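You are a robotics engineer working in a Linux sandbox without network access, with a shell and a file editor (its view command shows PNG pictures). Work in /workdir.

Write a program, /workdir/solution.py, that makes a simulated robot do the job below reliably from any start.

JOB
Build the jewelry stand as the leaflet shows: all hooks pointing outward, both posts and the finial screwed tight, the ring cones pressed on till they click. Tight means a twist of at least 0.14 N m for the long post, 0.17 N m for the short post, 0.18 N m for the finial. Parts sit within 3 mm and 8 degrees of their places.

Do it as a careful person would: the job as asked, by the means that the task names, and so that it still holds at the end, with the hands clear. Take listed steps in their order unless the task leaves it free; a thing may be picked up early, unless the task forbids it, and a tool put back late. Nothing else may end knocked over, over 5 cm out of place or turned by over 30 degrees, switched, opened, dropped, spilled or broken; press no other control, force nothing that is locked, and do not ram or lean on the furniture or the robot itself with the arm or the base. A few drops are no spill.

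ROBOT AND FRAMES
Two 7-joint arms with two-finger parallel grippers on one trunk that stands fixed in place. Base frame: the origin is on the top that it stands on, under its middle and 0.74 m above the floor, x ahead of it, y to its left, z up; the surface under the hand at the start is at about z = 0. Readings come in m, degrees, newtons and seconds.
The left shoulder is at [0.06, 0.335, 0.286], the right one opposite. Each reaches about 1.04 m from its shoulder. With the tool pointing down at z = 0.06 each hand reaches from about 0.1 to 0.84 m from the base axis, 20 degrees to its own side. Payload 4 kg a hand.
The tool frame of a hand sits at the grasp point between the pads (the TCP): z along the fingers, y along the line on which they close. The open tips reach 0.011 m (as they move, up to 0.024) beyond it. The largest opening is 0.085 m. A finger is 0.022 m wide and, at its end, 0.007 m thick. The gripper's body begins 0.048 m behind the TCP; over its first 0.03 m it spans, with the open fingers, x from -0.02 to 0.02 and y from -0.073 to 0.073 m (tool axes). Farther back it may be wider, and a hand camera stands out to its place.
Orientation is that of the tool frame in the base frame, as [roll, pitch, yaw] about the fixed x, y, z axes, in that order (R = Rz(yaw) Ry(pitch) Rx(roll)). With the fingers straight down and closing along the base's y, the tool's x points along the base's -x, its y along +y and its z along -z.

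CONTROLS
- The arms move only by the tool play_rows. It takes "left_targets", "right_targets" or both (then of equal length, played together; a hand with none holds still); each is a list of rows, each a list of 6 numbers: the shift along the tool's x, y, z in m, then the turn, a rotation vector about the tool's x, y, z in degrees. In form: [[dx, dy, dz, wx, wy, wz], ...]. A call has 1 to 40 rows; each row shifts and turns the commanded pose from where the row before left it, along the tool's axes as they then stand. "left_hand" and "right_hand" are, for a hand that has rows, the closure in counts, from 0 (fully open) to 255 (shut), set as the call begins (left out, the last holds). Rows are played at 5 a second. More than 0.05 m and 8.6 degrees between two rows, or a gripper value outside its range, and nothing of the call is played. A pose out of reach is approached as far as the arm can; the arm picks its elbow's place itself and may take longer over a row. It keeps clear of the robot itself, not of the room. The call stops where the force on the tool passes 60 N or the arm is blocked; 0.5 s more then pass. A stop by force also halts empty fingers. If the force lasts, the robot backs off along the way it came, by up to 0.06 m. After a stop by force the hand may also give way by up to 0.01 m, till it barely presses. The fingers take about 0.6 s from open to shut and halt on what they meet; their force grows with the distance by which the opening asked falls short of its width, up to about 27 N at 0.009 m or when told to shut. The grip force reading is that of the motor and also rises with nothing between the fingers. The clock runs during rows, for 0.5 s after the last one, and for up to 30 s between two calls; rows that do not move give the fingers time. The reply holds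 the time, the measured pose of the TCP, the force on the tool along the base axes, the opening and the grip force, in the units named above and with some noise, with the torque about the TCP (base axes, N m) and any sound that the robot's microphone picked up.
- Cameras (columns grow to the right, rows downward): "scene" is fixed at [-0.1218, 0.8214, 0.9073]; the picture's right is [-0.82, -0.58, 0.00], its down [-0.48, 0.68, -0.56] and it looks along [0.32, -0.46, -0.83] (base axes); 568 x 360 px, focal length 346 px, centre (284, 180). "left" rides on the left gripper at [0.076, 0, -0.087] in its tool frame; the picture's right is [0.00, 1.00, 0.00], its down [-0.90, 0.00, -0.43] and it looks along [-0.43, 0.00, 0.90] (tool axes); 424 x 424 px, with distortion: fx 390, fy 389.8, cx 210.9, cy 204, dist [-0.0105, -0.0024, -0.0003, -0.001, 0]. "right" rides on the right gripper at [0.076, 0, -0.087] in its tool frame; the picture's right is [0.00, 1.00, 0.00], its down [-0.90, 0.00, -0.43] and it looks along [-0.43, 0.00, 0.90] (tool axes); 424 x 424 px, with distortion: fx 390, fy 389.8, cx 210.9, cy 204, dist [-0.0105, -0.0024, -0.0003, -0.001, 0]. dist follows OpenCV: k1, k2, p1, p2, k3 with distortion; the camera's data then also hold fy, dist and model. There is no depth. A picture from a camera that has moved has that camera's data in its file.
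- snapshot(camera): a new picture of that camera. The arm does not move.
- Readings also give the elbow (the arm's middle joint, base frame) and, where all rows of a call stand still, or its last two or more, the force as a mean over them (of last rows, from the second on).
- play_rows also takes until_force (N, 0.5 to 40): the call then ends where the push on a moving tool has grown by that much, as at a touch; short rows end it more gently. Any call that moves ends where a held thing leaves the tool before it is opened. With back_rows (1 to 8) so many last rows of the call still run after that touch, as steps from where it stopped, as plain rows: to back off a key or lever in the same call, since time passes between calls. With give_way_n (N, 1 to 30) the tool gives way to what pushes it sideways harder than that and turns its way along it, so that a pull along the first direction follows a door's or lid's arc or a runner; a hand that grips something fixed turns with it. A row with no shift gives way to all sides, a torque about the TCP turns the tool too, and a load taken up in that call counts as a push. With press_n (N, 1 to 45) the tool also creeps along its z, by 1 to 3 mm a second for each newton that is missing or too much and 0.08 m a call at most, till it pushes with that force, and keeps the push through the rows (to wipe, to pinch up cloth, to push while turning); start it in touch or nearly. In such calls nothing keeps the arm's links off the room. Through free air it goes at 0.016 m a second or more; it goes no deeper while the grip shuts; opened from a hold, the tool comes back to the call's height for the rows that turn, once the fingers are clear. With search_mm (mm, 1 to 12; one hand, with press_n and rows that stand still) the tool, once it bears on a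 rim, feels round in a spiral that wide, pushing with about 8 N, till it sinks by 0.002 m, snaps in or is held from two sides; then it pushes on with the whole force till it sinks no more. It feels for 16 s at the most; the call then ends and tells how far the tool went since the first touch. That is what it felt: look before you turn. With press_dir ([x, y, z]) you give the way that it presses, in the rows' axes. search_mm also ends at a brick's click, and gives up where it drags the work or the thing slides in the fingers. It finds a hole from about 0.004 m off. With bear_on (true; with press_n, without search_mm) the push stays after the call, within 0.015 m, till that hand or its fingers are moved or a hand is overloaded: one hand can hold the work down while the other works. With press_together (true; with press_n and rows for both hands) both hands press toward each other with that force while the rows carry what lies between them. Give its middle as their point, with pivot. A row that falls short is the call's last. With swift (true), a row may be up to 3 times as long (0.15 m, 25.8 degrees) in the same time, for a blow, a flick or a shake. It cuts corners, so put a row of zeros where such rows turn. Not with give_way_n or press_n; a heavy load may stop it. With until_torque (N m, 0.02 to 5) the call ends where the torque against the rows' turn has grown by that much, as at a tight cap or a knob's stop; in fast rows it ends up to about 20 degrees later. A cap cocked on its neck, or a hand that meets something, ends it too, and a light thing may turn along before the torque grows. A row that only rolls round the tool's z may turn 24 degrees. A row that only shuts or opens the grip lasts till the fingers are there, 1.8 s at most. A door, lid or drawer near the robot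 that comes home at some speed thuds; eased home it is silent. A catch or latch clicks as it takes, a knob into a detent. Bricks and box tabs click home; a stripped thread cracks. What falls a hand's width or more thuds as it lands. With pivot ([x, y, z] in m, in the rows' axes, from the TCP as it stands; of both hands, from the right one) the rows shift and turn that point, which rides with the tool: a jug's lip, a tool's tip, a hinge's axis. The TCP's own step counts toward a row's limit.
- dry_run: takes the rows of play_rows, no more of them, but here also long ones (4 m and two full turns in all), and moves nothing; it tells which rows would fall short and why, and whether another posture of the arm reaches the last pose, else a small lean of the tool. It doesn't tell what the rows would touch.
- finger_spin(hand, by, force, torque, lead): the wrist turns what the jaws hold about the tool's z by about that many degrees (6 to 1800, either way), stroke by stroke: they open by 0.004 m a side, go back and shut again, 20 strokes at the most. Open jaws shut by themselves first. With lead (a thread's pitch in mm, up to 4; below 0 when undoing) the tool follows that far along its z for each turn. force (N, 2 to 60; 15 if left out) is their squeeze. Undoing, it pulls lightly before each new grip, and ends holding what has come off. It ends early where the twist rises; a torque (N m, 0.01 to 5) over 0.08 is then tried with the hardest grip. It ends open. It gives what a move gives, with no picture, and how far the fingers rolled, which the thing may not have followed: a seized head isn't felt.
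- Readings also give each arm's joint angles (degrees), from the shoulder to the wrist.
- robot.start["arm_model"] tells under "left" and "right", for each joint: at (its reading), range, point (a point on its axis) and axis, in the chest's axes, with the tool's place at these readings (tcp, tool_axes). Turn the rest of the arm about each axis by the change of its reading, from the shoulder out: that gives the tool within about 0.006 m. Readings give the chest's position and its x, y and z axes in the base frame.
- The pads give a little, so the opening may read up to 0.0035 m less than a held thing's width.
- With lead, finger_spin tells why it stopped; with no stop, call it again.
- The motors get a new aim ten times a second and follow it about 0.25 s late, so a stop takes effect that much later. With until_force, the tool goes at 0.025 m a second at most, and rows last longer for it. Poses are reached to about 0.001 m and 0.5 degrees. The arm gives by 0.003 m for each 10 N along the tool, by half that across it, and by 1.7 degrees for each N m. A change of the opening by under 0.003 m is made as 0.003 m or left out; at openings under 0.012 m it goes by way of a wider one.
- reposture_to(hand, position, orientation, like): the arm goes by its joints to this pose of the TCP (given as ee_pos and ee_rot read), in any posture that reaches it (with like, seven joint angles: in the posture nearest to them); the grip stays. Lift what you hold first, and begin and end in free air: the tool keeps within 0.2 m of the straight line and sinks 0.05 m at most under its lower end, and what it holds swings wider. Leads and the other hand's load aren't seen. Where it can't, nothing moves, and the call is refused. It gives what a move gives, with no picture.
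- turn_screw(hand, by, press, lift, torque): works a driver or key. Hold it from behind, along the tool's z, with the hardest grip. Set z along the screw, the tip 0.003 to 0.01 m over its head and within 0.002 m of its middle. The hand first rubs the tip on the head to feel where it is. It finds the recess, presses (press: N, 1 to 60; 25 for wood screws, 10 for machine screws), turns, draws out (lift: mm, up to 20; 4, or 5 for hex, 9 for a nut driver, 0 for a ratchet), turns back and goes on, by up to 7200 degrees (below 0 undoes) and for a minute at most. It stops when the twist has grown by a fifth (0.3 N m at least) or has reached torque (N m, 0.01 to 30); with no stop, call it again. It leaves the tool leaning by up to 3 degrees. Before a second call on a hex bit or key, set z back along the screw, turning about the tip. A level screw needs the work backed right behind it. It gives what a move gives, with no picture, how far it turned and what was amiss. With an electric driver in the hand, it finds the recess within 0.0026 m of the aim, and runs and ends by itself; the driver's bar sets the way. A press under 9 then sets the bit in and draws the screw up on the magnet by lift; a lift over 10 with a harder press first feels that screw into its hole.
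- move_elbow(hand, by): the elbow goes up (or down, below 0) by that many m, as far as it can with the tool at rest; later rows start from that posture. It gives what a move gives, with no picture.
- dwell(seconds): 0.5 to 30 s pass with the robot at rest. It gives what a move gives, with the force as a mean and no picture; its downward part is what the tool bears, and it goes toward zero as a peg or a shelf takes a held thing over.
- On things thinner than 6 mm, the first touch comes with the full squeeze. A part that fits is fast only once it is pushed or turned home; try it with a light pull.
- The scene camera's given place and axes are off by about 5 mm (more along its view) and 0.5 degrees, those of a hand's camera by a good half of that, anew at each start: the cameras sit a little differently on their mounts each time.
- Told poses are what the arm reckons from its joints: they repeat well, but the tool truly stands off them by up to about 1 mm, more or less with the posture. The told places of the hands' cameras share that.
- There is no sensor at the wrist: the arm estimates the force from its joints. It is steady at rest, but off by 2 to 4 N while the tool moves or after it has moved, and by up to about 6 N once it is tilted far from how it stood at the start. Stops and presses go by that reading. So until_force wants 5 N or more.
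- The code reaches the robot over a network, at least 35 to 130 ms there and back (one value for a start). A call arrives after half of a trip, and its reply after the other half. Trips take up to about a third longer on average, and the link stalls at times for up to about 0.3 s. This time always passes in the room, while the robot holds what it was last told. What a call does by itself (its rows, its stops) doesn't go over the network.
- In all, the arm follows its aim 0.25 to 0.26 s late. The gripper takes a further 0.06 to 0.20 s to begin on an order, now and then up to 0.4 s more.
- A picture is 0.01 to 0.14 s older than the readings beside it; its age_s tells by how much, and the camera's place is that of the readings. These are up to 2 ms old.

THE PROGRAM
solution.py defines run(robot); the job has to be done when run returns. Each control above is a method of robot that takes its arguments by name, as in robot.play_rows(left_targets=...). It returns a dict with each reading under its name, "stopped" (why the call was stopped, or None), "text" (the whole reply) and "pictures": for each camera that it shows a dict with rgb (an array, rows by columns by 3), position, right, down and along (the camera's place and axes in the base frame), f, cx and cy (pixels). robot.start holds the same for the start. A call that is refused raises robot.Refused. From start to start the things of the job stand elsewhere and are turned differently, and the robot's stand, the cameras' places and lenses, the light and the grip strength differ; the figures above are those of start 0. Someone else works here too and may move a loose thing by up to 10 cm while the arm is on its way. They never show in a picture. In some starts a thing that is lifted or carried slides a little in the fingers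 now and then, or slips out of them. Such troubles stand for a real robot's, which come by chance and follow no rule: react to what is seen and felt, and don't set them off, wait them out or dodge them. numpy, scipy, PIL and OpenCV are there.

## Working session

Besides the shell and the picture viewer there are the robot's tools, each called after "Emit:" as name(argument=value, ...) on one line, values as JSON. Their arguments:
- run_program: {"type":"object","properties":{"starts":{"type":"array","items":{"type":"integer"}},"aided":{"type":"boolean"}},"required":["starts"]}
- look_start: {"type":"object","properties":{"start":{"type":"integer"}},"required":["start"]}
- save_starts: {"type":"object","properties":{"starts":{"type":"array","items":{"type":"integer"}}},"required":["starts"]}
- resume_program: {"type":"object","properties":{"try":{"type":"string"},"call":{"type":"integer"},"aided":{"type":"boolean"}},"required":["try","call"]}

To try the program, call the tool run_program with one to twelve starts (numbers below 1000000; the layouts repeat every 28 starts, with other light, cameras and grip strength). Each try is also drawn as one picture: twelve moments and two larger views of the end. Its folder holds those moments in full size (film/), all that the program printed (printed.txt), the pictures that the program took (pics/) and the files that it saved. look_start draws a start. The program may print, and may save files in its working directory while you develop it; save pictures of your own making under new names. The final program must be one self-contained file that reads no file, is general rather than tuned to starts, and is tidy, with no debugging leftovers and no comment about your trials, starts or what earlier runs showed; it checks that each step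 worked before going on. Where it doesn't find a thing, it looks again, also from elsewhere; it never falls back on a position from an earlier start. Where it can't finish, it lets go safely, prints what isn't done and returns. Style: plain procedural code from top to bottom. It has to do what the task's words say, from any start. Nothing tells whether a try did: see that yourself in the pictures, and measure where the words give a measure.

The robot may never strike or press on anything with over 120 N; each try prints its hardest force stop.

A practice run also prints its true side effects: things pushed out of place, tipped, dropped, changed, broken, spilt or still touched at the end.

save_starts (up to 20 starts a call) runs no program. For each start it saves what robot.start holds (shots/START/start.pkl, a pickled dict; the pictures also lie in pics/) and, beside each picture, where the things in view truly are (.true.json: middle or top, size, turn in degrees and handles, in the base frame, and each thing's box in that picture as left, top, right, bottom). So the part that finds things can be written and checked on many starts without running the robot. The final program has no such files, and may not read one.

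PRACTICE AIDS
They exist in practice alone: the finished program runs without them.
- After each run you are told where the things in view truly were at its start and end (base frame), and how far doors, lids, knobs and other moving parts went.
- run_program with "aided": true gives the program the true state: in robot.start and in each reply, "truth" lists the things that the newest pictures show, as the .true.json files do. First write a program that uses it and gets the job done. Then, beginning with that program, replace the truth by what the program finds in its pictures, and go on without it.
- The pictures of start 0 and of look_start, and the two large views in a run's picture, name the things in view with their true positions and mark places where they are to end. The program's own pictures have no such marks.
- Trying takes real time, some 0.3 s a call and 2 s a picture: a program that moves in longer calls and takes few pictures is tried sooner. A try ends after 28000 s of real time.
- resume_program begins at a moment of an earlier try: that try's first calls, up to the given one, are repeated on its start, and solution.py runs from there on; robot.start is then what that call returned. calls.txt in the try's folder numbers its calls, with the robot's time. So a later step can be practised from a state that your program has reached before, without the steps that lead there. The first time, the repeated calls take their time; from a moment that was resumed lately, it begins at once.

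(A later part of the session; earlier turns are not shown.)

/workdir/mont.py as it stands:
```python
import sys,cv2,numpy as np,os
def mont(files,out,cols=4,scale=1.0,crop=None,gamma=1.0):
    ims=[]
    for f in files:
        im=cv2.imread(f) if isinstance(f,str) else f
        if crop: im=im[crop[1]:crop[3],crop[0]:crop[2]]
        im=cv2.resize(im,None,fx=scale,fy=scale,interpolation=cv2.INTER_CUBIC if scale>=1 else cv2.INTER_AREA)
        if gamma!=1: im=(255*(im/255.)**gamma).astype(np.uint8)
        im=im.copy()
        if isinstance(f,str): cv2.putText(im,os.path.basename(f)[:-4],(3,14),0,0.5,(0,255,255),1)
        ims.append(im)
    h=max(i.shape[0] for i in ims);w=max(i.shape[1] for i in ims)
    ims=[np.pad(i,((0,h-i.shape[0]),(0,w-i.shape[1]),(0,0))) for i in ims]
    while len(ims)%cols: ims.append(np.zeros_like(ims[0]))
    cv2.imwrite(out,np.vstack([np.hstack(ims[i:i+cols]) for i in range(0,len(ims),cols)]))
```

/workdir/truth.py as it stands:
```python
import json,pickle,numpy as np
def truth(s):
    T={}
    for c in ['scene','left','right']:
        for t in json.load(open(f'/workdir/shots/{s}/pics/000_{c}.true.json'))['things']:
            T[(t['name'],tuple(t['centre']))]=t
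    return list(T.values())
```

```bash
cd /workdir && cat src/i_handling.py src/k_run.py src/DEV.py src/T_a.py tt.py; cat sm.sh lg.sh build.sh b.sh
```

```text
# ---------------------------------------------------------------- measuring from close by

def sight_of(view, thing):
    """A sight of one part, without the edges that it shares with the stand's parts of the same colour."""
    colour = COLOUR[thing["kind"]]
    others = silhouette(view, solids_of([other for other in fitted() if other is not thing and (colour == "metal" or COLOUR[other["kind"]] == colour)]))
    own = cv2.dilate(silhouette(view, solids_of([thing])), disc(1))
    return view, colour if colour == "pink" else "sharp", SHAPE[thing["kind"]], view["free"] & (own | ~cv2.dilate(others, disc(3)))


def measure_grip(view):
    """Finds out how the held part sits between the fingers, and tells whether that is still as it was gripped."""
    held = state["held"]
    frame, sights = view["tool"] @ shift(z=tip_reach(view["width"]) - 0.007), [(view, "sharp", SHAPE[held["kind"]], view["free"])]
    if "hub" in held["kind"]:
        turned = best_fit(sights, [held["pose"] @ turn("z", angle) for angle in range(-24, 25, 4)], (0.3, 0.3, 0.3, 0.2, 0.2, 3), held["pose"])[0]
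        held["pose"] = held["pose"] @ turn("z", heading((inverse(held["pose"]) @ turned)[:3, 0]))
    local, give = inverse(frame) @ held["pose"], 0.3 if held["kind"] == "mirror" else 1

    def slide(pose):
        return gap(inverse(frame) @ pose @ inverse(local), np.eye(4))

    def merit(result):
        return result[1] - min(0.25, np.dot(slide(result[0]), [50, 0.012]))

    fits = [fit(sights, held["pose"], (0.4, 0.2, 0.4, 0.3, give, 0.3), frame, (4, 3, 2)),
            fit(sights, held["pose"], (0.6, 0.3, 0.6, give, 2 * give, give), frame, (8, 6, 4, 3, 2))]
    if max(fits, key=merit)[1] < 0.75:
        steps = np.linspace(-0.008, 0.008, 5)
        guesses = [frame @ shift(x, 0, z) @ turn("y", angle * give) @ local for x in steps for z in steps for angle in (0, 15, -15)]
        slid = [fit(sights, guess, (1.5, 0.3, 1.5, give, 4 * give, give), frame, (7, 4, 3, 2)) for guess in guesses]
        fits += [result for result in slid if result[1] > 0.62]
    pose, match, _ = max(fits, key=merit)
    note("grip", held["kind"], match, (inverse(frame) @ pose @ inverse(local))[:3, 3], slide(pose)[1])
    if match < 0.5 or abs(view["width"] - held["width"]) > 0.0025:
        note("DOUBTFUL")
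        return False
    distance, angle = slide(pose)
    held["pose"], held["grip"] = pose, inverse(view["tool"]) @ pose
    return distance < 0.0025 and angle < 6


def move_things(things, change):
    for thing in things:
        thing["pose"] = change @ thing["pose"]


def level(change, near):
    """The level part of a change of pose, as it acts near a point."""
    return shift(*apply(change, near)[:2]) @ turn("z", heading(change[:3, 0])) @ shift(*-near[:2])


def tier(hub):
    """A fitted hub and the hooks on it."""
    return [hub] + fitted("long hook" if hub["kind"] == "six-way hub" else "short hook")


def fit_brass(view, things, change, near, play, *marble):
    """The change of pose that brings some of the stand's parts onto their edges in a view."""
    covers = [thing for thing in fitted("dish", "cone", "short hook") + [state["held"]] if thing]
    free = view["free"] & ~cv2.dilate(silhouette(view, solids_of(covers)), disc(4))
    solids = solids_of([thing for thing in things if thing["kind"] not in ("dish", "cone", "short hook")])
    rest = solids_of([thing for thing in fitted() if not any(thing is other for other in things)])
    mask = cv2.dilate(silhouette(view, placed(solids, change)), disc(1))
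    sights = [(view, "brass", solids, free & (mask | ~cv2.dilate(silhouette(view, rest), disc(3))))]
    sights += [(view, "marble", outline, free & ~cv2.dilate(mask, disc(4))) for outline in marble]
    return fit(sights, change, play, shift(*near), (14, 9, 5, 3, 2))


def about(point, degrees):
    return shift(*point) @ turn("z", degrees) @ shift(*-point)


def track_hub(view, guesses=range(-24, 25, 4)):
    """Finds out how far the top hub has turned on its post."""
    for hub in fitted("four-way hub") or fitted("six-way hub"):
        axis, sights = hub["pose"][:3, 3], [(view, "sharp", solids_of(tier(hub)), usable_pixels(view, []))]
        change, match, shown = best_fit(sights, [about(axis, angle) for angle in guesses], (0.5, 0.5, 0.2, 0.1, 0.1, 3), shift(*axis))
        note("hub", match, shown, apply(change, axis) - axis, heading(change[:3, 0]))
        if match > 0.45 and shown > 0.25:
            move_things(tier(hub), level(change, axis))


def track_stand(view, near):
    """Brings the stand's pose, and the turn of its top hub, up to date with a view that shows a spot on it."""
    track_hub(view)
    change, match, shown = fit_brass(view, fitted(), np.eye(4), near, (3, 3, 0.3, 0.1, 0.1, 1), placed(SHAPE["slab"], state["slab"]["pose"]))
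    note("stand", match, shown, apply(change, near) - near, heading(change[:3, 0]))
    if match < 0.35:
        state["stand lost"] = True
        raise Trouble("the stand does not look as expected")
    move_things(fitted(), level(change, near))
    track_hub(view, (0,))


# ---------------------------------------------------------------- taking and putting down

def avoid(step):
    state["failed"].append((step["hand"], step["pose"] @ step["grasp"]["tool"]))


def approach(step):
    """Takes the arm to the posture above a pick or a place; one that it cannot get to is not planned again."""
    try:
        use(step["hand"])
        travel(step["hand"], step["joints"])
    except Blocked:
        avoid(step)
        raise


def rise(hand, height=HOVER):
    tool = tool_pose(hand)
    move(hand, raised(tool, 0.016), raised(tool, height), step=0.012)


def spot_part(thing, view):
    """Makes sure that a part is where it was thought to be, and measures its pose."""
    kind = thing["kind"]
    if thing["fitted"]:
        return track_stand(view, thing["pose"][:3, 3])
    update_things(view)
    if thing["kind"] != kind or not any(other is thing for other in loose()):
        raise Trouble(f"the {kind} is not where it was")
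    thing["pose"], match, shown = fit_loose(kind, thing["pose"], (4, 4, 0.3, 0.2, 0.2, 6), (view, usable_pixels(view, fitted())))
    note("spot", kind, match, shown, thing["pose"][:3, 3])
    if match < (0.45 if thing["trust"] == CERTAIN else 0.62) or shown < 0.4:
        forget(thing)
        examine(kind, middle_of(thing))
        raise Trouble(f"the {kind} does not look as expected")


def grip(thing, pick):
    """Looks at a part from close by and closes the jaws on it."""
    hand, grasp, kind = pick["hand"], pick["grasp"], thing["kind"]
    approach(pick)
    open_jaws(hand)
    spot_part(thing, look(hand))
    pose = min(alike(kind, skewed(thing, pick["skew"]), 1), key=lambda option: gap(option, pick["pose"])[1])
    distance, angle = gap(pose, pick["pose"])
    if distance > 0.012 or angle > 12:
        raise Trouble(f"the {kind} lies otherwise than expected")
    tool, width = pose @ grasp["tool"], grasp["width"] + grasp["gape"] + SKEW_GAPE * bool(pick["skew"])
    if clearance(tool, hand_shape(width), with_other_arm(obstacles(without=thing), hand)) < pick["least"] - 0.0015:
        avoid(pick)
        raise Trouble(f"there is no room to grip the {kind}")
    move(hand, raised(tool, 0.05), raised(tool, 0.03), width=width, step=0.007)
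    if not move(hand, tool, step=0.004, until_force=10)["stopped"] and gap(tool, tool_pose(hand))[0] < 0.003:
        set_jaws(hand, 0)
    note("gripped", opening(hand), grasp["width"], apply(inverse(tool), tool_pose(hand)[:3, 3]))
    if not -0.005 < opening(hand) - grasp["width"] < 0.002:
        set_jaws(hand, width)
        rise(hand)
        avoid(pick)
        raise Trouble(f"the {kind} was not gripped well")
    offset = apply(inverse(tool_pose(hand)), tool[:3, 3]) * [1, 0, 1]
    thing.update(hand=hand, grasp=grasp, grip=shift(*offset) @ inverse(grasp["tool"]), width=opening(hand))


def take(thing, pick):
    grip(thing, pick)
    state["held"], state["last"], thing["fitted"] = thing, thing, False
    rise(pick["hand"])


def let_go(thing, height=HOVER):
    """Opens the jaws a little and lifts the hand clear of a part."""
    state["held"], thing["trust"] = None, 0.3
    if opening(thing["hand"]) < thing["width"] + 0.004:
        set_jaws(thing["hand"], thing["width"] + thing["grasp"]["gape"])
    rise(thing["hand"], height)


def put_down(place):
    held = state["held"]
    approach(place)
    measure_grip(look(held["hand"]))
    tool = place["pose"] @ inverse(held["grip"])
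    if not move(held["hand"], raised(tool, 0.04), raised(tool, 0.004), step=0.005, until_force=8)["stopped"]:
        move(held["hand"], raised(tool, -0.0005), step=0.001, until_force=6)
    held["pose"] = place["pose"]
    let_go(held)


def room_at(spots, points):
    return (np.linalg.norm(spots[:, None, :2] - points[:, :2], axis=2) - points[:, 3]).min(1)


def strokes(thing):
    """Where the finger tips could start and end to push a part to a roomier place, the best first."""
    skin, points, found = apply(thing["pose"], SKIN[thing["kind"]]), obstacles(without=thing), []
    for floor in (0, SLAB_TOP + 0.002)[:1 + (skin[:, 2].max() > SLAB_TOP + 0.012)]:
        in_way = points[np.abs(points[:, 2] - floor - 0.02) < 0.02]
        needed = min(0.015, room_at(middle_of(thing)[None], in_way)[0] - 0.002)
        for bearing in range(0, 360, 20):
            frame = shift(*middle_of(thing)[:2], floor) @ turn("z", bearing)
            local = apply(inverse(frame), skin)
            lane = local[(np.abs(local[:, 1]) < 0.014) & (local[:, 2] > 0.005), 0]
            for length in (0.05, 0.09) if len(lane) else ():
                path = apply(frame, np.linspace(0.012, length, 8)[:, None] * [1, 0, 0])
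                if room_at(path, in_way).min() > needed and inside(path, state["edges"]).min() > 0.08:
                    merit = min(0.08, room_at(path[-1:], points[points[:, 2] < 0.15])[0]) - 0.1 * length
                    found.append((merit, apply(frame, [[lane.min() - 0.018, 0, 0], [length - 0.015, 0, 0]])))
    return [ends for _, ends in sorted(found, key=lambda stroke: -stroke[0])]


def plan_shove(thing):
    """A hand, its posture at the outset and the poses by which its shut fingers get behind a part and push it; or None."""
    shape, own = hand_shape(0), balls(apply(thing["pose"], SKIN[thing["kind"]]), 0.002)
    points = {hand: with_other_arm(obstacles(without=thing), hand) for hand in HANDS}
    tips = [turn("z", yaw) @ turn("y", 180 - lean) @ turn("z", roll) @ shift(z=-tip_reach(0))
            for lean in (0, 25, 45, 62, 75) for yaw in range(0, 360, 30) for roll in range(0, 360, 90 if lean else 360)]
    tips = [raised(tool, 0.0025 - apply(tool, np.vstack(pads(0)))[:, 2].min()) for tool in tips]
    for start, end in strokes(thing)[:24]:
        for tool in tips:
            path = [shift(*start) @ tool @ shift(z=-back) for back in (0.08, 0.04, 0.02, 0)] + [shift(*spot) @ tool for spot in np.linspace(start, end, 5)[1:]]
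            for hand in HANDS:
                for series in solve_arm(hand, np.array(path), 10).transpose(1, 0, 2):
                    if (np.abs(np.diff(series, axis=0)).max() < 25 and all(clearance(pose, shape, own) > 0 for pose in path[:4])
                            and all(posture_clearance(hand, joints, shape, points[hand]) > 0.0015 for joints in series[::-1])):
                        return hand, series[0], path
    return None


def shove(thing, hand, joints, path):
    use(hand)
    set_jaws(hand, 0)
    travel(hand, joints)
    if not move(hand, path[3], step=0.005, until_force=7)["stopped"]:
        move(hand, path[-1], step=0.005, until_force=6)
    move(hand, path[3], path[0], step=0.012)
    thing["pose"] = path[-1] @ inverse(path[3]) @ thing["pose"]
    forget(thing)


# ---------------------------------------------------------------- the whole job

def unfinished():
    return [kind for kind in STEPS if len(fitted(kind)) < COUNT[kind]]


def build():
    """Works through the leaflet's steps in their order, and gives up at one that takes too many tries."""
    tries = dict.fromkeys(STEPS, 0)
    while unfinished():
        kind = unfinished()[0]
        tries[kind] += 1
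        checkpoint(kind)
        try:
            advance(kind)
        except Trouble as trouble:
            note("TROUBLE", trouble)
            tries[kind] += 3
        if tries[kind] > 50 + 15 * COUNT[kind]:
            raise Trouble(f"no way was found to fit the {kind}")


def leave():
    """Sets down what is still held and takes both hands away from the stand."""
    for _ in range(4):
        try:
            if state["held"]:
                deliver(None)
            for hand in HANDS:
                park(hand)
            return
        except Trouble as trouble:
            print(f"While leaving: {trouble}.")


def run(robot):
    views = begin(robot)
    try:
        survey(views)
        build()
    except Trouble as trouble:
        print(f"Stopped: {trouble}.")
    leave()
    faults = [f"{COUNT[kind] - len(fitted(kind))} x {kind} not fitted" for kind in unfinished()]
    faults += [f"{part['kind']} not tight" for part in fitted(*SCREWED) if part["twist"] < 0.2]
    print("Not done: " + ", ".join(faults) + "." if faults else "The stand is built.")


# ======== development only
import pickle, time, traceback
LOG = open("log.txt", "w")
def log(*a):
    with np.printoptions(precision=4, suppress=True, linewidth=200):
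        print("%7.1f" % state["reading"]["time"], *a, file=LOG, flush=True)
_call, _look = call, look
NCALL = [0]
def call(control, **arguments):
    NCALL[0] += 1
    try:
        r = _call(control, **arguments)
    except Blocked as e:
        NCALL[0] -= 1
        log("  REFUSED", control, np.round(arguments.get("position", 0), 3), np.round(arguments.get("like", 0)), "from", np.round(state["reading"].get(str(arguments.get("hand")) + "_joint angles", 0)), e)
        raise
    except Trouble as e:
        log("  #%d DROP" % NCALL[0], control, [l for l in state["reading"]["text"].split("\n") if "stopped" in l or "heard" in l or "width" in l or "ee_pos" in l])
        raise
    h = arguments.get("hand") or ("left" if "left_targets" in arguments else "right")
    o = {k: v for k, v in arguments.items() if not k.endswith("targets") and k not in ("position", "orientation", "like", "hand")}
    extra = [l for l in r["text"].split("\n") if l and not l.startswith(("time", "left_", "right_", "chest")) and "joints allow" not in l]
    extra = [l.replace("the commanded pose now lies on the row's line, as far along as the tool got", "").replace("the force on the tool changed by as much as was asked", "FORCE") for l in extra]
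    o = {k.replace("until_", "u").replace("left_", "").replace("right_", ""): v for k, v in o.items() if k != "press_dir"}
    dq = np.abs(np.array(r[h + "_joint angles"]) - arguments["like"]).max().round() if "like" in arguments else ""
    log("  #%d" % NCALL[0], control[:6], h[0], o or "", r[h + "_ee_pos"], "F", r[h + "_ft_force"], "w", r[h + "_gripper_width"], dq, extra or "")
    return r
NPIC = [0]
def look(hand):
    NCALL[0] += 1
    r = state["robot"].snapshot(camera=hand)
    p = r["pictures"][hand]
    NPIC[0] += 1
    state["truth"] = r.get("truth")
    log("  #%d" % NCALL[0], "picture", NPIC[0], hand)
    pickle.dump({"hand": hand, "picture": p, "width": opening(hand), "truth": r.get("truth"),
                 "state": {k: state[k] for k in ("table tint", "mount", "mount error", "things", "held")}}, open("v%03d.pkl" % NPIC[0], "wb"))
    view, held = make_view(hand, p, opening(hand)), state["held"]
    if held:
        held["pose"] = view["tool"] @ held["grip"]
    return view | {"n": NPIC[0]}
def note(*a):
    log(*[round(float(x), 4) if isinstance(x, (float, np.floating)) else np.array(x) if isinstance(x, tuple) else x for x in a])
def checkpoint(name, **extra):
    log("CHECKPOINT", name, NCALL[0])
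    pickle.dump(({k: v for k, v in state.items() if k != "robot"}, extra, NCALL[0], NPIC[0]), open("c%04d.pkl" % NCALL[0], "wb"))
def restore(robot, path):
    s, extra, NCALL[0], NPIC[0] = pickle.load(open(path, "rb"))
    state.update({"examined": [], "failed": [], "hints": [], "heard": "", "last": None, "stand lost": False, "sweeps": 0, "rest": {hand: np.array([np.sign(SHOULDER[hand][1]) * 60, 0, 0, 70, 0, 100, 0]) for hand in HANDS}} | s, robot=robot)
    return extra
RESUME = None
def run(robot):
    t0, left = time.time(), []
    try:
        if RESUME:
            restore(robot, RESUME)
        else:
            survey(begin(robot))
            note("FOUND", {k: n for k in SHAPE for n in [sum(t["kind"] == k for t in state["things"])] if n != COUNT[k]})
        while True:
            try:
                build()
                note("HUBS", [misalignment(h) for h in fitted("six-way hub", "four-way hub")])
                break
            except Trouble as e:
                kind = unfinished()[0]
                log("GAVE UP", e)
                left.append(kind)
                if state["held"] or COUNT[kind] == 1 and kind not in ("mirror", "dish"): break
                STEPS.remove(kind)
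        checkpoint("leave")
        leave()
    except Exception:
        log(traceback.format_exc())
        left.append("CRASH")
    checkpoint("end")
    print(left, round(state["reading"]["time"]), round(time.time() - t0))
exec(open('dv.py').read())
def note(*a):
    if os.environ.get('V'): print(*a)
def checkpoint(*a,**k): pass
def load(f):
    s,_,n,_=pickle.load(open(f,'rb'));state.update(s)
def last(run): return sorted(glob.glob(f'runs/{run}/c*.pkl'))[-1]
def show(kind,steps): return steps and [(s["hand"][0], [i for i, g in enumerate(GRASPS[kind]) if g is s["grasp"]], s["skew"], round(s["cost"]), s["pose"][:2, 3].round(2).tolist()) for s in steps]
def dump(*kinds):
    for t in state['things']:
        if not kinds or t['kind'] in kinds: print(t['kind'],t['pose'][:3,3].round(3),'fit' if t['fitted'] else '', round(t.get('match',0),2), round(t.get('trust',0),2), 'z',t['pose'][:3,2].round(2),'x',t['pose'][:3,0].round(2))
def why(thing,poses,label,fits=False):
    pts={h:with_other_arm(obstacles(without=thing),h) for h in HANDS}
    for h in HANDS:
        out=[]
        for i,g in enumerate(GRASPS[thing['kind']]):
            if fits and not g['fits']: continue
            c,j=reach_costs(h,g,np.array(poses))
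            for k in np.flatnonzero(np.isfinite(c)):
                out.append((i,round(c[k]),round(1000*posture_clearance(h,j[k,0],g['shape'],pts[h])),round(1000*posture_clearance(h,j[k,1],OPEN_HAND,pts[h]))))
        print(label,h,sorted(out,key=lambda o:-min(o[2],o[3]))[:8])
#!/bin/bash
# sm.sh RUN : summary of troubles
for d in runs/$1_*; do echo "== $d"; grep -E "TROUBLE|GAVE|TURN|RESCUE|SQUEEZE|NEIGHB|HUBS|SHOVE|SLAB|NO SNAP|TWIST 0(\.1|\.2[0-5]| |$)|Error|FOUND \{'" $d/log.txt | sed 's/TROUBLE //; s/np.float64//g; s/\([0-9]\.[0-9]\)[0-9]\{3,\}/\1/g; s/^ *\([0-9]*\)\.[0-9]/\1/; s/the //g' | cut -c1-90 | awk '{k=$2 $3 $4 $5 $6 $7; if(k!=p)printf "%s | ",$0; p=k}' | cut -c1-${W:-900}; echo; done
#!/bin/bash
# lg.sh RUN t0 t1 [all]
awk -v a=$2 -v b=$3 '$1+0>=a && $1+0<=b' runs/$1/log.txt | if [ -z "$4" ]; then grep -vE "^ *[0-9.]+   #[0-9]+ (play|repo)|CHECKPOINT seat| at \[| gripped | stand | hub [0-9]"; else cat; fi | cut -c1-${W:-190}
#!/bin/bash
# build.sh [extra files...] -> solution.py
cd /workdir && cat src/[a-z]_*.py "$@" > solution.py && python -m py_compile solution.py && wc -l solution.py
#!/bin/bash
# b.sh test-file 'python lines appended'
cd /workdir; ./build.sh src/DEV.py src/T_$1.py; shift; for l in "$@"; do echo "$l" >> solution.py; done
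```

```bash
cd /workdir && cat src/j_building.py
```

```text
# ---------------------------------------------------------------- building the stand

STEPS = ["mirror", "dish", "cone", "long post", "six-way hub", "long hook", "short post", "four-way hub", "short hook", "finial"]
SEATS = {
    "mirror": [shift(SLOT[0] / 1000, SLOT[1] / 1000, SLAB_TOP) @ turn("z", yaw) for yaw in (0, 180)],
    "dish": [shift(RING[0] / 1000, RING[1] / 1000, SLAB_TOP)],
    "cone": [shift(x / 1000, y / 1000, SLAB_TOP) for x, y in PEGS],
    "long post": [shift(z=SLAB_TOP)],
    "six-way hub": [shift(z=0.088) @ turn("z", yaw) for yaw in range(0, 360, 60)],
    "long hook": [turn("z", yaw) @ shift(0.04, 0, 0.101) for yaw in range(0, 360, 60)],
    "short post": [shift(z=0.114)],
    "four-way hub": [shift(z=0.154) @ turn("z", yaw) for yaw in range(0, 360, 90)],
    "short hook": [turn("z", yaw) @ shift(0.04, 0, 0.167) for yaw in range(0, 360, 90)],
    "finial": [shift(z=0.18)],
}
ENTRY = {"mirror": 0.014, "dish": 0.006, "cone": 0.007, "long post": 0.012, "short post": 0.012, "finial": 0.012,
         "six-way hub": 0.038, "four-way hub": 0.038, "long hook": 0.0115, "short hook": 0.0115}
SCREWED = ("long post", "short post", "finial")
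STANDS_PROUD = {"long post": 0.005, "short post": 0.005, "finial": 0.0075, "cone": 0.0015}
PITCH, TIGHT = 1.25, 0.26
CLAMPED = {"short post": "six-way hub", "finial": "four-way hub"}
DRAG = {"six-way hub": 1, "four-way hub": 3.5}
CARRIER = {"long hook": "six-way hub", "short hook": "four-way hub"}


def open_seats(kind):
    """The poses that are still to be filled by a part of this kind; those of hooks go with their hub."""
    seats = [state["slab"]["pose"] @ seat for seat in SEATS[kind]]
    if kind in CARRIER:
        hub = fitted(CARRIER[kind])[0]
        seats = [hub["pose"] @ inverse(SEATS[hub["kind"]][0]) @ seat for seat in SEATS[kind]]
    return [seat for seat in seats if all(gap(seat, thing["pose"])[0] > 0.015 for thing in fitted(kind))]


def nearest_seat(kind, pose):
    options = [option for seat in open_seats(kind) for option in alike(kind, seat, 2)]
    return min(options, key=lambda option: np.dot(gap(option, pose), [1000, 1]))


def insert(held, seat, attempt):
    """Lowers the held part into its seat, feeling for it if need be; tells whether it went in.

    A hook is tried a little to either side instead, because rubbing on its socket would turn the hub."""
    hand, kind, entry = held["hand"], held["kind"], ENTRY[held["kind"]]
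    stop = STANDS_PROUD.get(kind, 0)
    sidesteps = [(0, 1.2, -1.2), (0.6, -0.6, 2.2, -2.2), (0,)][attempt] if kind in CARRIER else (0,)

    def height():
        note("at", (tool_pose(hand) @ held["grip"])[:3, 3] - seat[:3, 3])
        return (tool_pose(hand) @ held["grip"])[2, 3] - seat[2, 3] - stop

    move(hand, raised(seat @ inverse(held["grip"]), entry + 0.014), step=0.012)
    for sidestep in sidesteps:
        tool = seat @ shift(y=sidestep / 1000) @ inverse(held["grip"])
        if not move(hand, raised(tool, entry + 0.004), step=0.003, until_force=8 if sidestep == sidesteps[0] else 30)["stopped"]:
            move(hand, *[raised(tool, entry - depth / 1000) for depth in range(-2, 4)], raised(tool, stop - 0.003), step=0.002, until_force=7)
        if height() < entry - stop - 0.002:
            break
    else:
        if len(sidesteps) > 1:
            return False
    for _ in range(2):
        if height() < 0.0025:
            return True
        play(hand, [STILL] * 10, press_n=8, press_dir=(-tool[2, :3]).tolist(), search_mm=3 + 2 * attempt)
        if height() > entry - stop - 0.002:
            break
    return height() < 0.0025


def screw_tight(part):
    """Turns a part down its thread till it bears, then tightens it; gives the twist that was reached."""
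    state["held"], rolled, reached, torque = None, 0, 0, TIGHT
    for _ in range(9):
        reply = call("finger_spin", hand=part["hand"], by=1100, torque=0.1, lead=PITCH)
        rolled += reply.get("fingers rolled", 0)
        if "twist" in str(reply["stopped"]):
            if "twist" in str(call("finger_spin", hand=part["hand"], by=60, torque=torque)["stopped"]):
                return torque
            reached, torque = 0.1, max(torque - 0.02, 0.21)
        if rolled > 2800:
            break
    return reached


def press_on(hand, spot, force, step=0.0015):
    """Presses straight down on a spot with shut fingers."""
    if opening(hand) > 0.002:
        set_jaws(hand, 0)
    tool = tool_pose(hand)
    lean = -tool[2, :3]
    corner = 0.0053 * lean + [0.00575 * np.clip(lean[0] / 0.3, -1, 1), 0, tip_reach(0) - 0.0053]
    touch = shift(*(spot - apply(tool, corner))) @ tool
    move(hand, raised(touch, 0.003), step=0.004)
    move(hand, raised(touch, -0.02), step=step, until_force=force)
    note("pressed", tool_pose(hand)[:3, 3] - touch[:3, 3])
    move(hand, raised(touch, 0.02), step=0.008)


def press_cone(cone):
    """Presses on a cone's tip, harder each time, till it clicks."""
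    for force, step in ((22, 0.0015), (36, 0.0015), (40, 0.003)):
        if "snap" not in state["heard"]:
            press_on(cone["hand"], apply(cone["pose"], [0, 0, SHAPE["cone"][0][:, 2].max()]), force, step)
    if "snap" not in state["heard"]: note("NO SNAP")


def seen_in_seat(part, views):
    """The pose that some views show for a fitted part: its seat, or stuck above it; None if it is not there."""
    seat, sights = part["pose"], [sight_of(view, part) for view in views]
    _, match, shown = fit(sights, seat, (0.5, 0.5, 0.7, 2, 2, 3), None, (5, 3, 2))
    guesses = [seat @ shift(z=height) for height in (0.003, 0.006, 0.009, 0.012)]
    guesses += [seat @ turn("x", tilt) @ shift(z=height) for tilt in (15, -15, 30, -30) for height in (0.005, 0.009) if part["kind"] in HOOKS]
    stuck, better, _ = best_fit(sights, guesses, (1, 1, 2, 4, 4, 4), None, (8, 5, 3, 2))
    note("sits", part["kind"], match, shown, "stuck", better, stuck[:3, 3] - seat[:3, 3], gap(stuck, seat)[1])
    if better > max(0.55, match + 0.15) and stuck[2, 3] > seat[2, 3] + 0.002:
        return stuck
    return seat if match > 0.45 else None


def make_sure(part, place):
    """Checks that a part has stayed in its seat, in doubt from two sides. A hook that stands proud is pressed down."""
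    hand, kind = part["hand"], part["kind"]
    for _ in range(3):
        open_jaws(hand)
        views = [look(hand)]
        track_stand(views[0], part["pose"][:3, 3])
        if seen_in_seat(part, views) is part["pose"]:
            return
        views.append(look_at(middle_of(part), 0.27))
        track_stand(views[1], part["pose"][:3, 3])
        pose = seen_in_seat(part, views)
        if pose is None:
            forget(part)
            raise Trouble(f"the {kind} did not stay in its seat")
        if pose is part["pose"] or kind in (*SCREWED, "cone"):
            return
        if kind not in CARRIER or gap(pose, part["pose"])[1] > 12:
            break
        approach(place)
        press_on(hand, apply(pose, [0, 0, 0.018]), 8)
        rise(hand, 0.03)
    part.update(pose=pose, fitted=False, trust=CERTAIN)
    raise Trouble(f"the {kind} is stuck above its seat")


def fit_part(place):
    """Puts the held part into its seat and makes it fast. One that has slid in the fingers is first gripped anew."""
    held = state["held"]
    hand, kind = held["hand"], held["kind"]
    approach(place)
    state["heard"] = ""
    for attempt in range(3):
        view = look(hand)
        track_stand(view, place["pose"][:3, 3])
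        if not measure_grip(view) and kind != "mirror" and held.get("regrips", 0) < 2:
            held.update(grasp=held["grasp"] | {"fits": False}, regrips=held.get("regrips", 0) + 1)
            raise Trouble(f"the {kind} sits badly in the fingers")
        seat = nearest_seat(kind, place["pose"])
        checkpoint("seat")
        if insert(held, seat, attempt):
            break
        move(hand, raised(tool_pose(hand), 0.02), raised(seat @ inverse(held["grip"]), HOVER), step=0.01)
    else:
        held.update(grasp=held["grasp"] | {"fits": kind == "mirror"}, regrips=0)
        raise Trouble(f"the {kind} does not go into its seat")
    held.update(pose=seat, fitted=True)
    if kind in SCREWED:
        held["twist"] = screw_tight(held)
        note("TWIST", held["twist"])
    let_go(held, 0.072 if kind == "cone" else HOVER)
    if kind == "cone":
        press_cone(held)
    make_sure(held, place)
    if held.get("twist") == 0:
        held["fitted"] = False
        raise Trouble(f"the {kind} does not catch its thread")


def turn_hub(hub, angle):
    """Grips a fitted hub from above and turns it, with its hooks, about the post. It is watched, as it may slip in the jaws."""
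    goal = hub["pose"] @ turn("z", angle)
    steps = plan(hub, [goal])
    if not steps:
        raise Trouble(f"the {hub['kind']} cannot be reached")
    note("TURN", angle)
    grip(hub, steps[0])
    hand, axis = hub["hand"], hub["pose"][:3, 3]
    for _ in range(4):
        track_hub(look(hand))
        tool, angle = tool_pose(hand), wrap(heading(goal[:3, 0]) - heading(hub["pose"][:3, 0]))
        if abs(angle) < 0.8:
            break
        move(hand, *[about(axis, part) @ tool for part in np.linspace(0, angle, int(abs(angle) / 5) + 2)[1:]])
        move_things(tier(hub), about(axis, heading((tool_pose(hand) @ inverse(tool))[:3, 0])))
    let_go(hub)
    open_jaws(hand)
    track_stand(look(hand), axis)


def misalignment(hub):
    return wrap(heading(state["slab"]["pose"][:3, 0]) - heading(hub["pose"][:3, 0]), PERIOD[hub["kind"]])


def check_fitted(parts, spot):
    """Makes sure that some fitted parts are all still there; one that several views do not show is struck off."""
    for _ in range(3):
        view = look_at(spot, 0.3)
        track_stand(view, spot)
        parts = [part for part in parts if seen_in_seat(part, [view]) is None]
        if not parts:
            return
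    for part in parts:
        forget(part)
    raise Trouble(f"a {parts[0]['kind']} has left its seat")


def align_hub(hub):
    """Turns a hub into line with the slab, allowing for the screw on top to drag it along a little."""
    check_fitted(tier(hub)[1:], apply(hub["pose"], [0, 0, 0.02]))
    hub["turns"], angle = hub.get("turns", 0) + 1, misalignment(hub) + DRAG[hub["kind"]]
    hub["aligned"] = abs(angle) < 0.6 + 0.6 * hub["turns"]
    note("ALIGN", angle)
    if not hub["aligned"]:
        turn_hub(hub, angle)


def deliver(kind):
    """Carries the held part to its seat or to where it is gripped anew."""
    held = state["held"]
    steps = held["kind"] == kind and plan(held, open_seats(kind))
    if steps and len(steps) == 2:
        return fit_part(steps[1])
    steps = steps or plan(held)
    if not steps:
        state["failed"].clear()
        held["grip"] = inverse(held["grasp"]["tool"])
        raise Trouble(f"there is nowhere to put the {held['kind']}")
    put_down(steps[1])


def helpful_turn(hook):
    """An angle by which to turn a hook's hub so that a free socket can be reached, or None."""
    hub = fitted(CARRIER[hook["kind"]])[0]
    parts, period = tier(hub), PERIOD[hub["kind"]]
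    for angle in sorted(misalignment(hub) + np.arange(-180, 180, period / 2), key=abs)[1:]:
        change = about(hub["pose"][:3, 3], angle)
        move_things(parts, change)
        steps = plan(hook, open_seats(hook["kind"]))
        move_things(parts, inverse(change))
        if steps and plan(hub, [change @ hub["pose"]]):
            return angle
    return None


def pick_cost(thing, things):
    """How hard it would be to pick up a part if only some given things were about."""
    actual, state["things"] = state["things"], things
    steps = plan(thing, least=SQUEEZE)
    state["things"] = actual
    return steps[0]["cost"] + steps[0]["grasp"]["cost"] if steps else np.inf


def cramped_part():
    """A loose part that the growing stand would box in before its turn has come, and the pick that takes it away; or None."""
    slab = state["slab"]["pose"]
    for thing in loose():
        if thing.get("rescues", 0) < 2 and np.linalg.norm(middle_of(thing) - slab[:3, 3]) < 0.25:
            kinds = STEPS[:STEPS.index(thing["kind"]) + (COUNT[thing["kind"]] > 1)]
            stand = [{"kind": kind, "pose": slab @ seat, "fitted": True} for kind in kinds for seat in SEATS[kind][:COUNT[kind]]]
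            later = pick_cost(thing, fitted() + stand)
            steps = later > 150 and later > pick_cost(thing, fitted()) + 100 and plan(thing, least=SQUEEZE)
            thing["rescues"] = thing.get("rescues", 0) + (1 if steps else 2)
            if steps:
                note("RESCUE", thing["kind"], middle_of(thing), later, steps[0]["cost"])
                return thing, steps[0]
    return None


def make_way(thing):
    """For a part that cannot be fitted as things stand: turns its hub, looks at it again, or else gets it out into the open."""
    angle = thing["kind"] in HOOKS and plan(thing) and helpful_turn(thing)
    if angle:
        return turn_hub(fitted(CARRIER[thing["kind"]])[0], angle)
    thing["snags"] = thing.get("snags", 0) + 1
    if thing["snags"] % 2:
        state["failed"].clear()
        view, thing["trust"] = look_at(middle_of(thing), 0.3), thing["trust"] * (thing["trust"] == CERTAIN)
        update_things(view)
        if not thing["trust"]:
            forget(thing)
        return None
    if pick_cost(thing, fitted()) + 100 < pick_cost(thing, state["things"]):
        distances = [(np.linalg.norm(middle_of(other) - middle_of(thing)), other) for other in loose() if other is not thing]
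        for distance, other in sorted(distances, key=lambda entry: entry[0]):
            steps = distance < 0.12 and plan(other)
            if steps:
                note("NEIGHBOUR", other["kind"])
                return take(other, steps[0])
    steps, push = plan(thing, least=SQUEEZE), thing["match"] > 0.62 and plan_shove(thing)
    if steps and not (push and thing["snags"] > 4):
        note("SQUEEZE", thing["kind"], steps[0]["cost"])
        return take(thing, steps[0])
    if push:
        note("SHOVE", thing["kind"], push[2][3][:3, 2:].ravel(), push[2][-1][:3, 3])
        return shove(thing, *push)
    return search_for(thing["kind"])


def fetch(kind):
    """Picks up the part of this kind that is easiest to fit."""
    options = []
    for thing in sorted(loose(kind), key=lambda other: (other is not state["last"], -other["trust"])):
        steps = plan(thing, open_seats(kind))
        if steps:
            options.append((sum(step["cost"] + REGRIP_COST / 2 for step in steps) + 1000 * (1 - thing["match"]), thing, steps))
            if thing is state["last"]:
                break
    if options:
        _, thing, steps = min(options, key=lambda option: option[0])
        note("PLAN", kind, [(s["hand"][0], [i for i, g in enumerate(GRASPS[kind]) if g is s["grasp"]], s["skew"], round(s["cost"]), s["pose"][:2, 3].round(2).tolist()) for s in steps])
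        return take(thing, steps[0])
    make_way(min(loose(kind), key=lambda thing: (thing.get("snags", 0), -thing["match"])))
    raise Trouble(f"there was no way to fit a {kind}")


def examine_oddities(kind, views, most):
    """While a part is missing, takes a close look at the things in some views that might be it."""
    spots = [(match, spot) for view in views for match, odd_kind, spot in view["oddities"] if odd_kind == kind]
    for _ in range(most):
        taken = cKDTree([middle_of(thing) for thing in state["things"]] + state["examined"][-6:])
        spots = [(match, spot) for match, spot in spots if taken.query(spot)[0] > 0.03]
        if spots and known(kind) < COUNT[kind]:
            state["examined"].append(max(spots, key=lambda entry: entry[0])[1])
            examine(kind, state["examined"][-1])


def follow_hint():
    """Looks for a part that has gone missing near where it was last known."""
    (kind, spot), views = state["hints"].pop(), []
    for distance in (0.38, 0.5, 0.45):
        if known(kind) < COUNT[kind]:
            views.append(look_at(spot, distance))
            update_things(views[-1])
    examine_oddities(kind, views, 2)


def search_for(kind):
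    state["sweeps"] += 1
    views = sweep_table([], state["sweeps"] % 3)
    for view in views:
        update_things(view)
    examine_oddities(kind, views, 4)
    raise Trouble(f"a {kind} was missing")


def find_stand_again():
    """Finds the slab after it has been shifted."""
    slab = state["slab"]["pose"]
    view = look_at(slab[:3, 3], 0.5)
    free = usable_pixels(view, []) & ~cv2.dilate(tidy(view["brass"] + view["pink"] + view["teal"] > 0.5, 1), disc(2))
    poses = [thing["pose"] @ turn("z", yaw) for thing in search(view, "marble", free) for yaw in (0, 180)]
    pose = min(poses, key=lambda option: np.dot(gap(option, slab), [1000, 1]), default=None)
    if pose is None or gap(pose, slab)[0] > 0.15:
        raise Trouble("the slab is not where it was")
    note("SLAB", pose[:3, 3] - slab[:3, 3], gap(pose, slab))
    guesses = [level(pose @ shift(x=step / 1000) @ inverse(slab), slab[:3, 3]) for step in (0, 20, -20, 40, -40)]
    fits = [fit_brass(view, fitted(), guess, pose[:3, 3], (5, 5, 0.3, 0.1, 0.1, 2), placed(SHAPE["slab"], slab)) for guess in guesses]
    move_things(fitted(), level(max(fits, key=lambda option: option[1])[0], slab[:3, 3]))
    state["stand lost"] = False
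    track_stand(view, pose[:3, 3])


def advance(kind):
    """Does the next thing that is needed to fit a part of this kind."""
    hubs = [hub for hub in fitted(CLAMPED.get(kind)) if not hub.get("aligned")]
    if state["stand lost"]:
        find_stand_again()
    elif state["held"]:
        deliver(kind)
    elif state["hints"]:
        follow_hint()
    elif cramped := cramped_part():
        take(*cramped)
    elif hubs:
        align_hub(hubs[0])
    elif loose(kind):
        fetch(kind)
    else:
        search_for(kind)
```

```bash
cd /workdir && ls runs/027_start12 | grep -v "^[vc][0-9]" ; ls runs/027_start12 | wc -l; cat pv.py; cat tr.py; cat dv.py | head -40; ./lg.sh 027_start12 860 1100
```

```text
calls.txt
film.png
log.txt
printed.txt
solution.py
545
# pv.py run n1 n2 ... : pictures with overlay of things
exec(open('dv.py').read())
run=glob.glob('runs/'+sys.argv[1]+'*')[0];ims=[];z=float(os.environ.get('Z',1));crop=eval(os.environ.get('C','None'))
for n in sys.argv[2:]:
    v=loadv(run,int(n),restore=True);h=state['held']
    if h and h['hand']==v['camera']: h['pose']=v['tool']@h['grip']
    im=bgr(v,z) if os.environ.get('N') else show_things(v,state['things'],z)
    if crop: im=im[int(crop[1]*z):int(crop[3]*z),int(crop[0]*z):int(crop[2]*z)].copy()
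    cv2.putText(im,n,(3,14),0,0.5,(0,255,255),1);ims.append(im)
mont(ims,'tmp/a.png',cols=int(os.environ.get('K',3)))
# tr.py run name n1 n2 : truth of things named in pictures n1..n2 (only changes)
import pickle,sys,glob
run=glob.glob('runs/'+sys.argv[1]+'*')[0];old=None
for n in range(int(sys.argv[3]),int(sys.argv[4])+1):
    try: d=pickle.load(open(f'{run}/v{n:03d}.pkl','rb'))
    except OSError: break
    o=[(*[round(x,3) for x in t['centre']],t['yaw'],t['tilt']) for t in d['truth'] or [] if sys.argv[2] in t['name']]
    if o and o!=old: print(n,o); old=o
import pickle,glob,time,sys,json,os
for f in sorted(glob.glob('/workdir/src/[a-z]_*.py')): exec(compile(open(f).read(),f,'exec'))
from mont import mont
from truth import truth
np.set_printoptions(precision=4,suppress=True,linewidth=170)
def rpose(g,h): return make_pose(g[h+'_ee_pos'],Rotation.from_euler('xyz',g[h+'_ee_rot'],degrees=True).as_matrix())
def fresh():
    state.clear();state.update({'slab':None,'held':None,'table tint':{},'mount':{},'mount error':{}})
def told(p): return make_pose(p['position'],Rotation.from_matrix(np.array([p['right'],p['down'],p['along']]).T).as_matrix())
def old(path):
    r=pickle.load(open(path,'rb'));h=list(r['pictures'])[0];p=r['pictures'][h];g=r['reading']
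    state['mount'].setdefault(h,inverse(rpose(g,h))@told(p))
    v=make_view(h,p,g[h+'_gripper_width']);v['truth']=r.get('truth');return v
def bgr(v,z=1,g=.7): return cv2.resize((255*(v['rgb'][...,::-1]/255)**g).astype(np.uint8),None,fx=z,fy=z,interpolation=cv2.INTER_CUBIC)
def draw(im,v,solids,z=1,col=(0,0,255),free=None):
    for p in ((contour(v,solids,v['free'] if free is None else free)[1]+.5)*z-.5).round().astype(int): cv2.circle(im,tuple(map(int,p)),0,col,1)
def classes(v):
    im=np.zeros(v['rgb'].shape,np.float32)
    for k,c in dict(table=(0,70,0),brass=(0,200,255),wood=(30,70,150),pink=(255,0,255),teal=(255,200,0),metal=(120,0,0),pale=(120,120,120)).items(): im+=v[k][...,None]*c
    return (im*(0.4+0.6*v['free'][...,None])).clip(0,255).astype(np.uint8)
fresh()
NAMES={'marble slab':'slab','earring dish':'dish','two-sided mirror':'mirror','ring cone':'cone'}
def loadv(run,n,cal=None,restore=False):
    d=pickle.load(open(f'{run}/v{n:03d}.pkl','rb'))
    if restore: state.update(d['state']);state['slab']=next((t for t in state['things'] if t['kind']=='slab'),None)
    v=make_view(d['hand'],d['picture'],d['width']);v['truth']=d['truth'];v['n']=n;return v
def alltruth(run):
    T={}
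    for f in sorted(glob.glob(run+'/v*.pkl')):
        for t in (pickle.load(open(f,'rb'))['truth'] or {'things':[]}): T[(t['name'],tuple(t['centre']))]=t
    return list(T.values())
def show_things(v,things,z=1):
    im=bgr(v,z)
    for t in things:
        draw(im,v,placed(SHAPE[t['kind']],t['pose']),z)
        p=(project(v,middle_of(t)[None])[0]*z).astype(int)
        if abs(p).max()<5000: cv2.putText(im,t['kind'].replace('long ','L').replace('short ','S')[:5]+' %.2f'%t.get('match',0),(int(p[0])+8,int(p[1])),0,0.35,(0,255,255),1)
    cv2.putText(im,str(v.get('n')),(3,14),0,0.5,(0,255,255),1)
    return im
  860.8   #362 picture 63 right
  860.8 spot long hook 0.8798 1.0 [0.3755 0.1192 0.007 ]
  860.8 TROUBLE there is no room to grip the long hook
  860.8 CHECKPOINT long hook 362
  860.8 PLAN long hook [('r', [25], 0, 31, [0.38, 0.12]), ('r', [25], 0, 14, [0.44, -0.09]), ('l', [2], 0, 40, [0.44, -0.09]), ('l', [2], 0, 112, [0.25, 0.33])]
  870.3   #365 picture 64 right
  870.3 spot long hook 0.9226 1.0 [0.3756 0.119  0.0072]
  877.5 CHECKPOINT long hook 369
  881.0   #371 DROP reposture_to ['left_ee_pos: [0.2348, 0.6321, 0.5097]', 'left_gripper_width: 0.0851', 'right_ee_pos: [0.4003, 0.0674, 0.0819]', 'right_gripper_width: 0.0851']
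  881.0 TROUBLE the long hook slipped out of the fingers
  881.0 CHECKPOINT long hook 371
  881.0 CHECKPOINT long hook 371
  881.0 CHECKPOINT long hook 371
  881.0 PLAN long hook [('l', [2], 0, 559, [0.3, 0.69]), ('l', [2], 0, 119, [0.25, 0.33])]
  889.0   #374 picture 65 left
  889.0 spot long hook 0.1542 1.0 [0.2999 0.6949 0.0121]
  893.4   #376 picture 66 left
  898.1   #378 picture 67 left
  898.1 EXAMINED long hook 0.4919 [-0.0303  0.2996  0.0335  0.7367  0.999  -0.006 ]
  898.1 TROUBLE the long hook does not look as expected
  898.1 CHECKPOINT long hook 378
  898.1 CHECKPOINT long hook 378
  898.1 PLAN long hook [('l', [26], 0, 147, [0.26, 0.01]), ('l', [26], 0, 27, [0.45, 0.02]), ('l', [2], 0, 52, [0.45, 0.02]), ('l', [2], 0, 117, [0.25, 0.33])]
  907.9   #381 picture 68 left
  907.9 spot long hook 0.9518 0.7857 [0.2597 0.006  0.0072]
  917.4 CHECKPOINT long hook 385
  920.3   #387 picture 69 left
  920.3 grip long hook 0.8137 [ 0.0001  0.0001 -0.0002] 0.8157
  928.1 CHECKPOINT long hook 391
  928.1 PLAN long hook [('l', [2], 0, 29, [0.45, -0.06]), ('l', [2], 0, 123, [0.25, 0.33])]
  939.1   #396 picture 70 left
  939.1 spot long hook 0.8749 1.0 [ 0.4477 -0.0624  0.007 ]
  946.2 CHECKPOINT long hook 400
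  958.3   #405 picture 71 left
  958.3 grip long hook 0.8447 [0.0003 0.0001 0.0001] 0.468
  969.0   #412 picture 72 left
  969.0 sits long hook 0.9436 0.7712 stuck 0.8985 [ 0.0001 -0.0004  0.0001] 2.2365
  969.0 CHECKPOINT long hook 412
  969.0 PLAN long hook [('l', [18], 0, 98, [0.25, -0.02]), ('l', [18], 0, 19, [0.2, -0.09]), ('l', [2], 0, 51, [0.2, -0.09]), ('l', [2], 0, 122, [0.32, 0.33])]
  972.8   #414 picture 73 left
  972.8 TROUBLE the long hook is not where it was
  972.8 CHECKPOINT long hook 414
  976.2   #416 picture 74 left
  980.8   #418 picture 75 left
  986.3   #420 picture 76 left
  986.3 CHECKPOINT long hook 420
  989.3   #422 picture 77 left
  999.6   #426 picture 78 right
 1003.6   #428 picture 79 right
 1007.4   #430 picture 80 right
 1012.1   #432 picture 81 right
 1012.1 EXAMINED short hook 0.3948 [-0.2489  0.3345 -0.7403  0.1339 -0.6245 -0.004 ]
 1017.2   #435 picture 82 right
 1020.2   #437 picture 83 right
 1020.2 EXAMINED short hook 0.3481 [ 0.0566 -0.0714  0.4518  0.0937  0.8903  0.0006]
 1020.2 CHECKPOINT long hook 437
 1020.2 PLAN long hook [('l', [2], 0, 278, [0.08, -0.03]), ('l', [2], 0, 127, [0.32, 0.33])]
 1043.0   #443 picture 84 left
 1043.0 spot long hook 0.8079 1.0 [ 0.0721 -0.0345  0.007 ]
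 1050.2 CHECKPOINT long hook 447
 1053.4   REFUSED reposture_to [0.312 0.097 0.188] [ 68.   7.   0. 138.  61.  33. -72.] from [ 31.  44.  -1. 105. 100. -33. -23.] reposture_to was refused: it found no way there; nothing mov
 1064.9   #453 picture 85 left
 1064.9 grip long hook 0.9107 [-0.      0.      0.0003] 0.6178
 1075.5   #460 picture 86 left
 1075.5 sits long hook 0.8087 0.4359 stuck 0.5786 [-0.0002  0.0003  0.0011] 3.8324
 1075.5 CHECKPOINT long hook 460
 1081.0   #462 picture 87 left
 1081.0 TROUBLE there was no way to fit a long hook
 1081.0 CHECKPOINT long hook 462
 1088.5   #464 picture 88 left
 1092.6   #466 picture 89 left
 1098.6   #468 picture 90 left
```

```bash
cd /workdir && python tr.py 027_start12 "long" 60 140 | cut -c1-400 | head -30; ./lg.sh 027_start12 1081 1600 | grep -v "picture\|CHECKP" | head -50
```

```text
60 [(0.291, 0.284, 0.108, -88.0, 0), (0.237, -0.009, 0.007, -131.0, 90), (0.399, 0.105, 0.007, -17.0, 90), (0.346, 0.385, 0.107, 30.0, 2), (0.078, -0.009, 0.007, 91.0, 90), (0.453, -0.072, 0.007, -1.0, 90)]
61 [(0.291, 0.284, 0.108, -88.0, 0), (0.237, -0.009, 0.007, -131.0, 90), (0.399, 0.105, 0.007, -17.0, 90), (0.346, 0.385, 0.107, 30.0, 2), (0.078, -0.009, 0.007, 91.0, 90), (0.232, 0.382, 0.164, 151.0, 0)]
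62 [(0.287, 0.284, 0.108, -92.0, 0), (0.237, -0.009, 0.007, -131.0, 90), (0.399, 0.105, 0.007, -17.0, 90), (0.348, 0.382, 0.107, 30.0, 3), (0.078, -0.009, 0.007, 91.0, 90), (0.233, 0.384, 0.108, 148.0, 0)]
65 [(0.287, 0.284, 0.108, -92.0, 0), (0.237, -0.009, 0.007, -131.0, 90), (0.357, 0.009, 0.033, 78.0, 90), (0.348, 0.382, 0.107, 30.0, 3), (0.078, -0.009, 0.007, 91.0, 90), (0.233, 0.384, 0.108, 148.0, 0)]
69 [(0.287, 0.284, 0.108, -92.0, 0), (0.429, -0.083, 0.066, -120.0, 90), (0.357, 0.009, 0.033, 78.0, 90), (0.348, 0.382, 0.107, 30.0, 3), (0.078, -0.009, 0.007, 91.0, 90), (0.233, 0.384, 0.108, 148.0, 0)]
70 [(0.287, 0.284, 0.108, -92.0, 0), (0.429, -0.083, 0.007, -120.0, 90), (0.357, 0.009, 0.033, 78.0, 90), (0.348, 0.382, 0.107, 30.0, 3), (0.078, -0.009, 0.007, 91.0, 90), (0.233, 0.384, 0.108, 148.0, 0)]
71 [(0.287, 0.284, 0.108, -92.0, 0), (0.231, 0.318, 0.167, -151.0, 1), (0.357, 0.009, 0.033, 78.0, 90), (0.348, 0.382, 0.107, 30.0, 3), (0.078, -0.009, 0.007, 91.0, 90), (0.233, 0.384, 0.108, 148.0, 0)]
72 [(0.287, 0.284, 0.108, -92.0, 0), (0.232, 0.318, 0.108, -151.0, 0), (0.357, 0.009, 0.033, 78.0, 90), (0.348, 0.382, 0.107, 30.0, 3), (0.078, -0.009, 0.007, 91.0, 90), (0.233, 0.385, 0.106, 148.0, 4)]
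85 [(0.287, 0.284, 0.108, -92.0, 0), (0.232, 0.318, 0.108, -151.0, 0), (0.357, 0.009, 0.033, 78.0, 90), (0.348, 0.382, 0.107, 30.0, 3), (0.346, 0.314, 0.167, -32.0, 1), (0.233, 0.385, 0.106, 148.0, 4)]
86 [(0.287, 0.284, 0.108, -92.0, 0), (0.232, 0.318, 0.108, -151.0, 0), (0.357, 0.009, 0.033, 78.0, 90), (0.348, 0.382, 0.106, 30.0, 3), (0.346, 0.315, 0.108, -32.0, 0), (0.233, 0.385, 0.106, 148.0, 5)]
 1081.0 TROUBLE there was no way to fit a long hook
 1110.1 EXAMINED long hook 0.2093 [-0.2935  0.2954  0.9558 -0.0989 -0.0183 -0.0009]
 1171.7 EXAMINED long hook 0.0 [-0.6409  0.1233  0.7071  0.6852  0.2988  0.0392]
 1184.6 EXAMINED long hook 0.2533 [-0.1433  0.3496  0.9813 -0.0111  0.1286  0.0604]
 1194.2 EXAMINED long hook 0.2049 [ 0.3555  0.3266  0.7949  0.1609  0.4916 -0.0063]
 1194.2 TROUBLE a long hook was missing
 1248.6 EXAMINED long hook 0.507 [-0.164   0.3015 -0.9861  0.6802  0.0254  0.0192]
 1254.2 EXAMINED long hook 0.2735 [-0.4077  0.3002 -0.9131  0.5797 -0.0061  0.0008]
 1262.6 EXAMINED long hook 0.1116 [-0.3533  0.3418  0.2693  0.0511  0.8959  0.0144]
 1262.6 TROUBLE a long hook was missing
 1326.3 EXAMINED long hook 0 None
 1334.5 EXAMINED long hook 0 None
 1334.5 TROUBLE a long hook was missing
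 1387.4 EXAMINED long hook 0 None
 1398.7 EXAMINED long hook 0.3 [-0.3116  0.3535 -0.5075 -0.0084 -0.8033  0.0451]
 1398.7 TROUBLE a long hook was missing
 1460.8 EXAMINED long hook 0.4579 [ 0.255   0.3465 -0.7036 -0.0187  0.6633  0.0222]
 1472.9 EXAMINED long hook 0.4591 [-0.1559  0.3006 -0.9872  0.6803 -0.0348  0.0187]
 1472.9 TROUBLE a long hook was missing
 1538.1 EXAMINED long hook 0 None
 1538.1 TROUBLE a long hook was missing
 1591.1 EXAMINED long hook 0.4411 [ 0.4359  0.3345 -0.0125  0.1697  0.8999  0.0029]
 1598.9 EXAMINED long hook 0.6272 [-0.0837  0.3538  0.5323 -0.0049 -0.8424  0.0479]
 1598.9 TROUBLE a long hook was missing
 1598.9 PLAN long hook [('r', [42], 0, 519, [0.35, -0.0]), ('r', [42], 0, 62, [0.45, -0.08]), ('l', [33], 0, 37, [0.45, -0.08]), ('l', [33], 0, 114, [0.29, 0.39])]
```

```bash
cd /workdir && Z=1.2 python pv.py 027_start12 73 74 75 76 77 87
```

```text
(no output)
```

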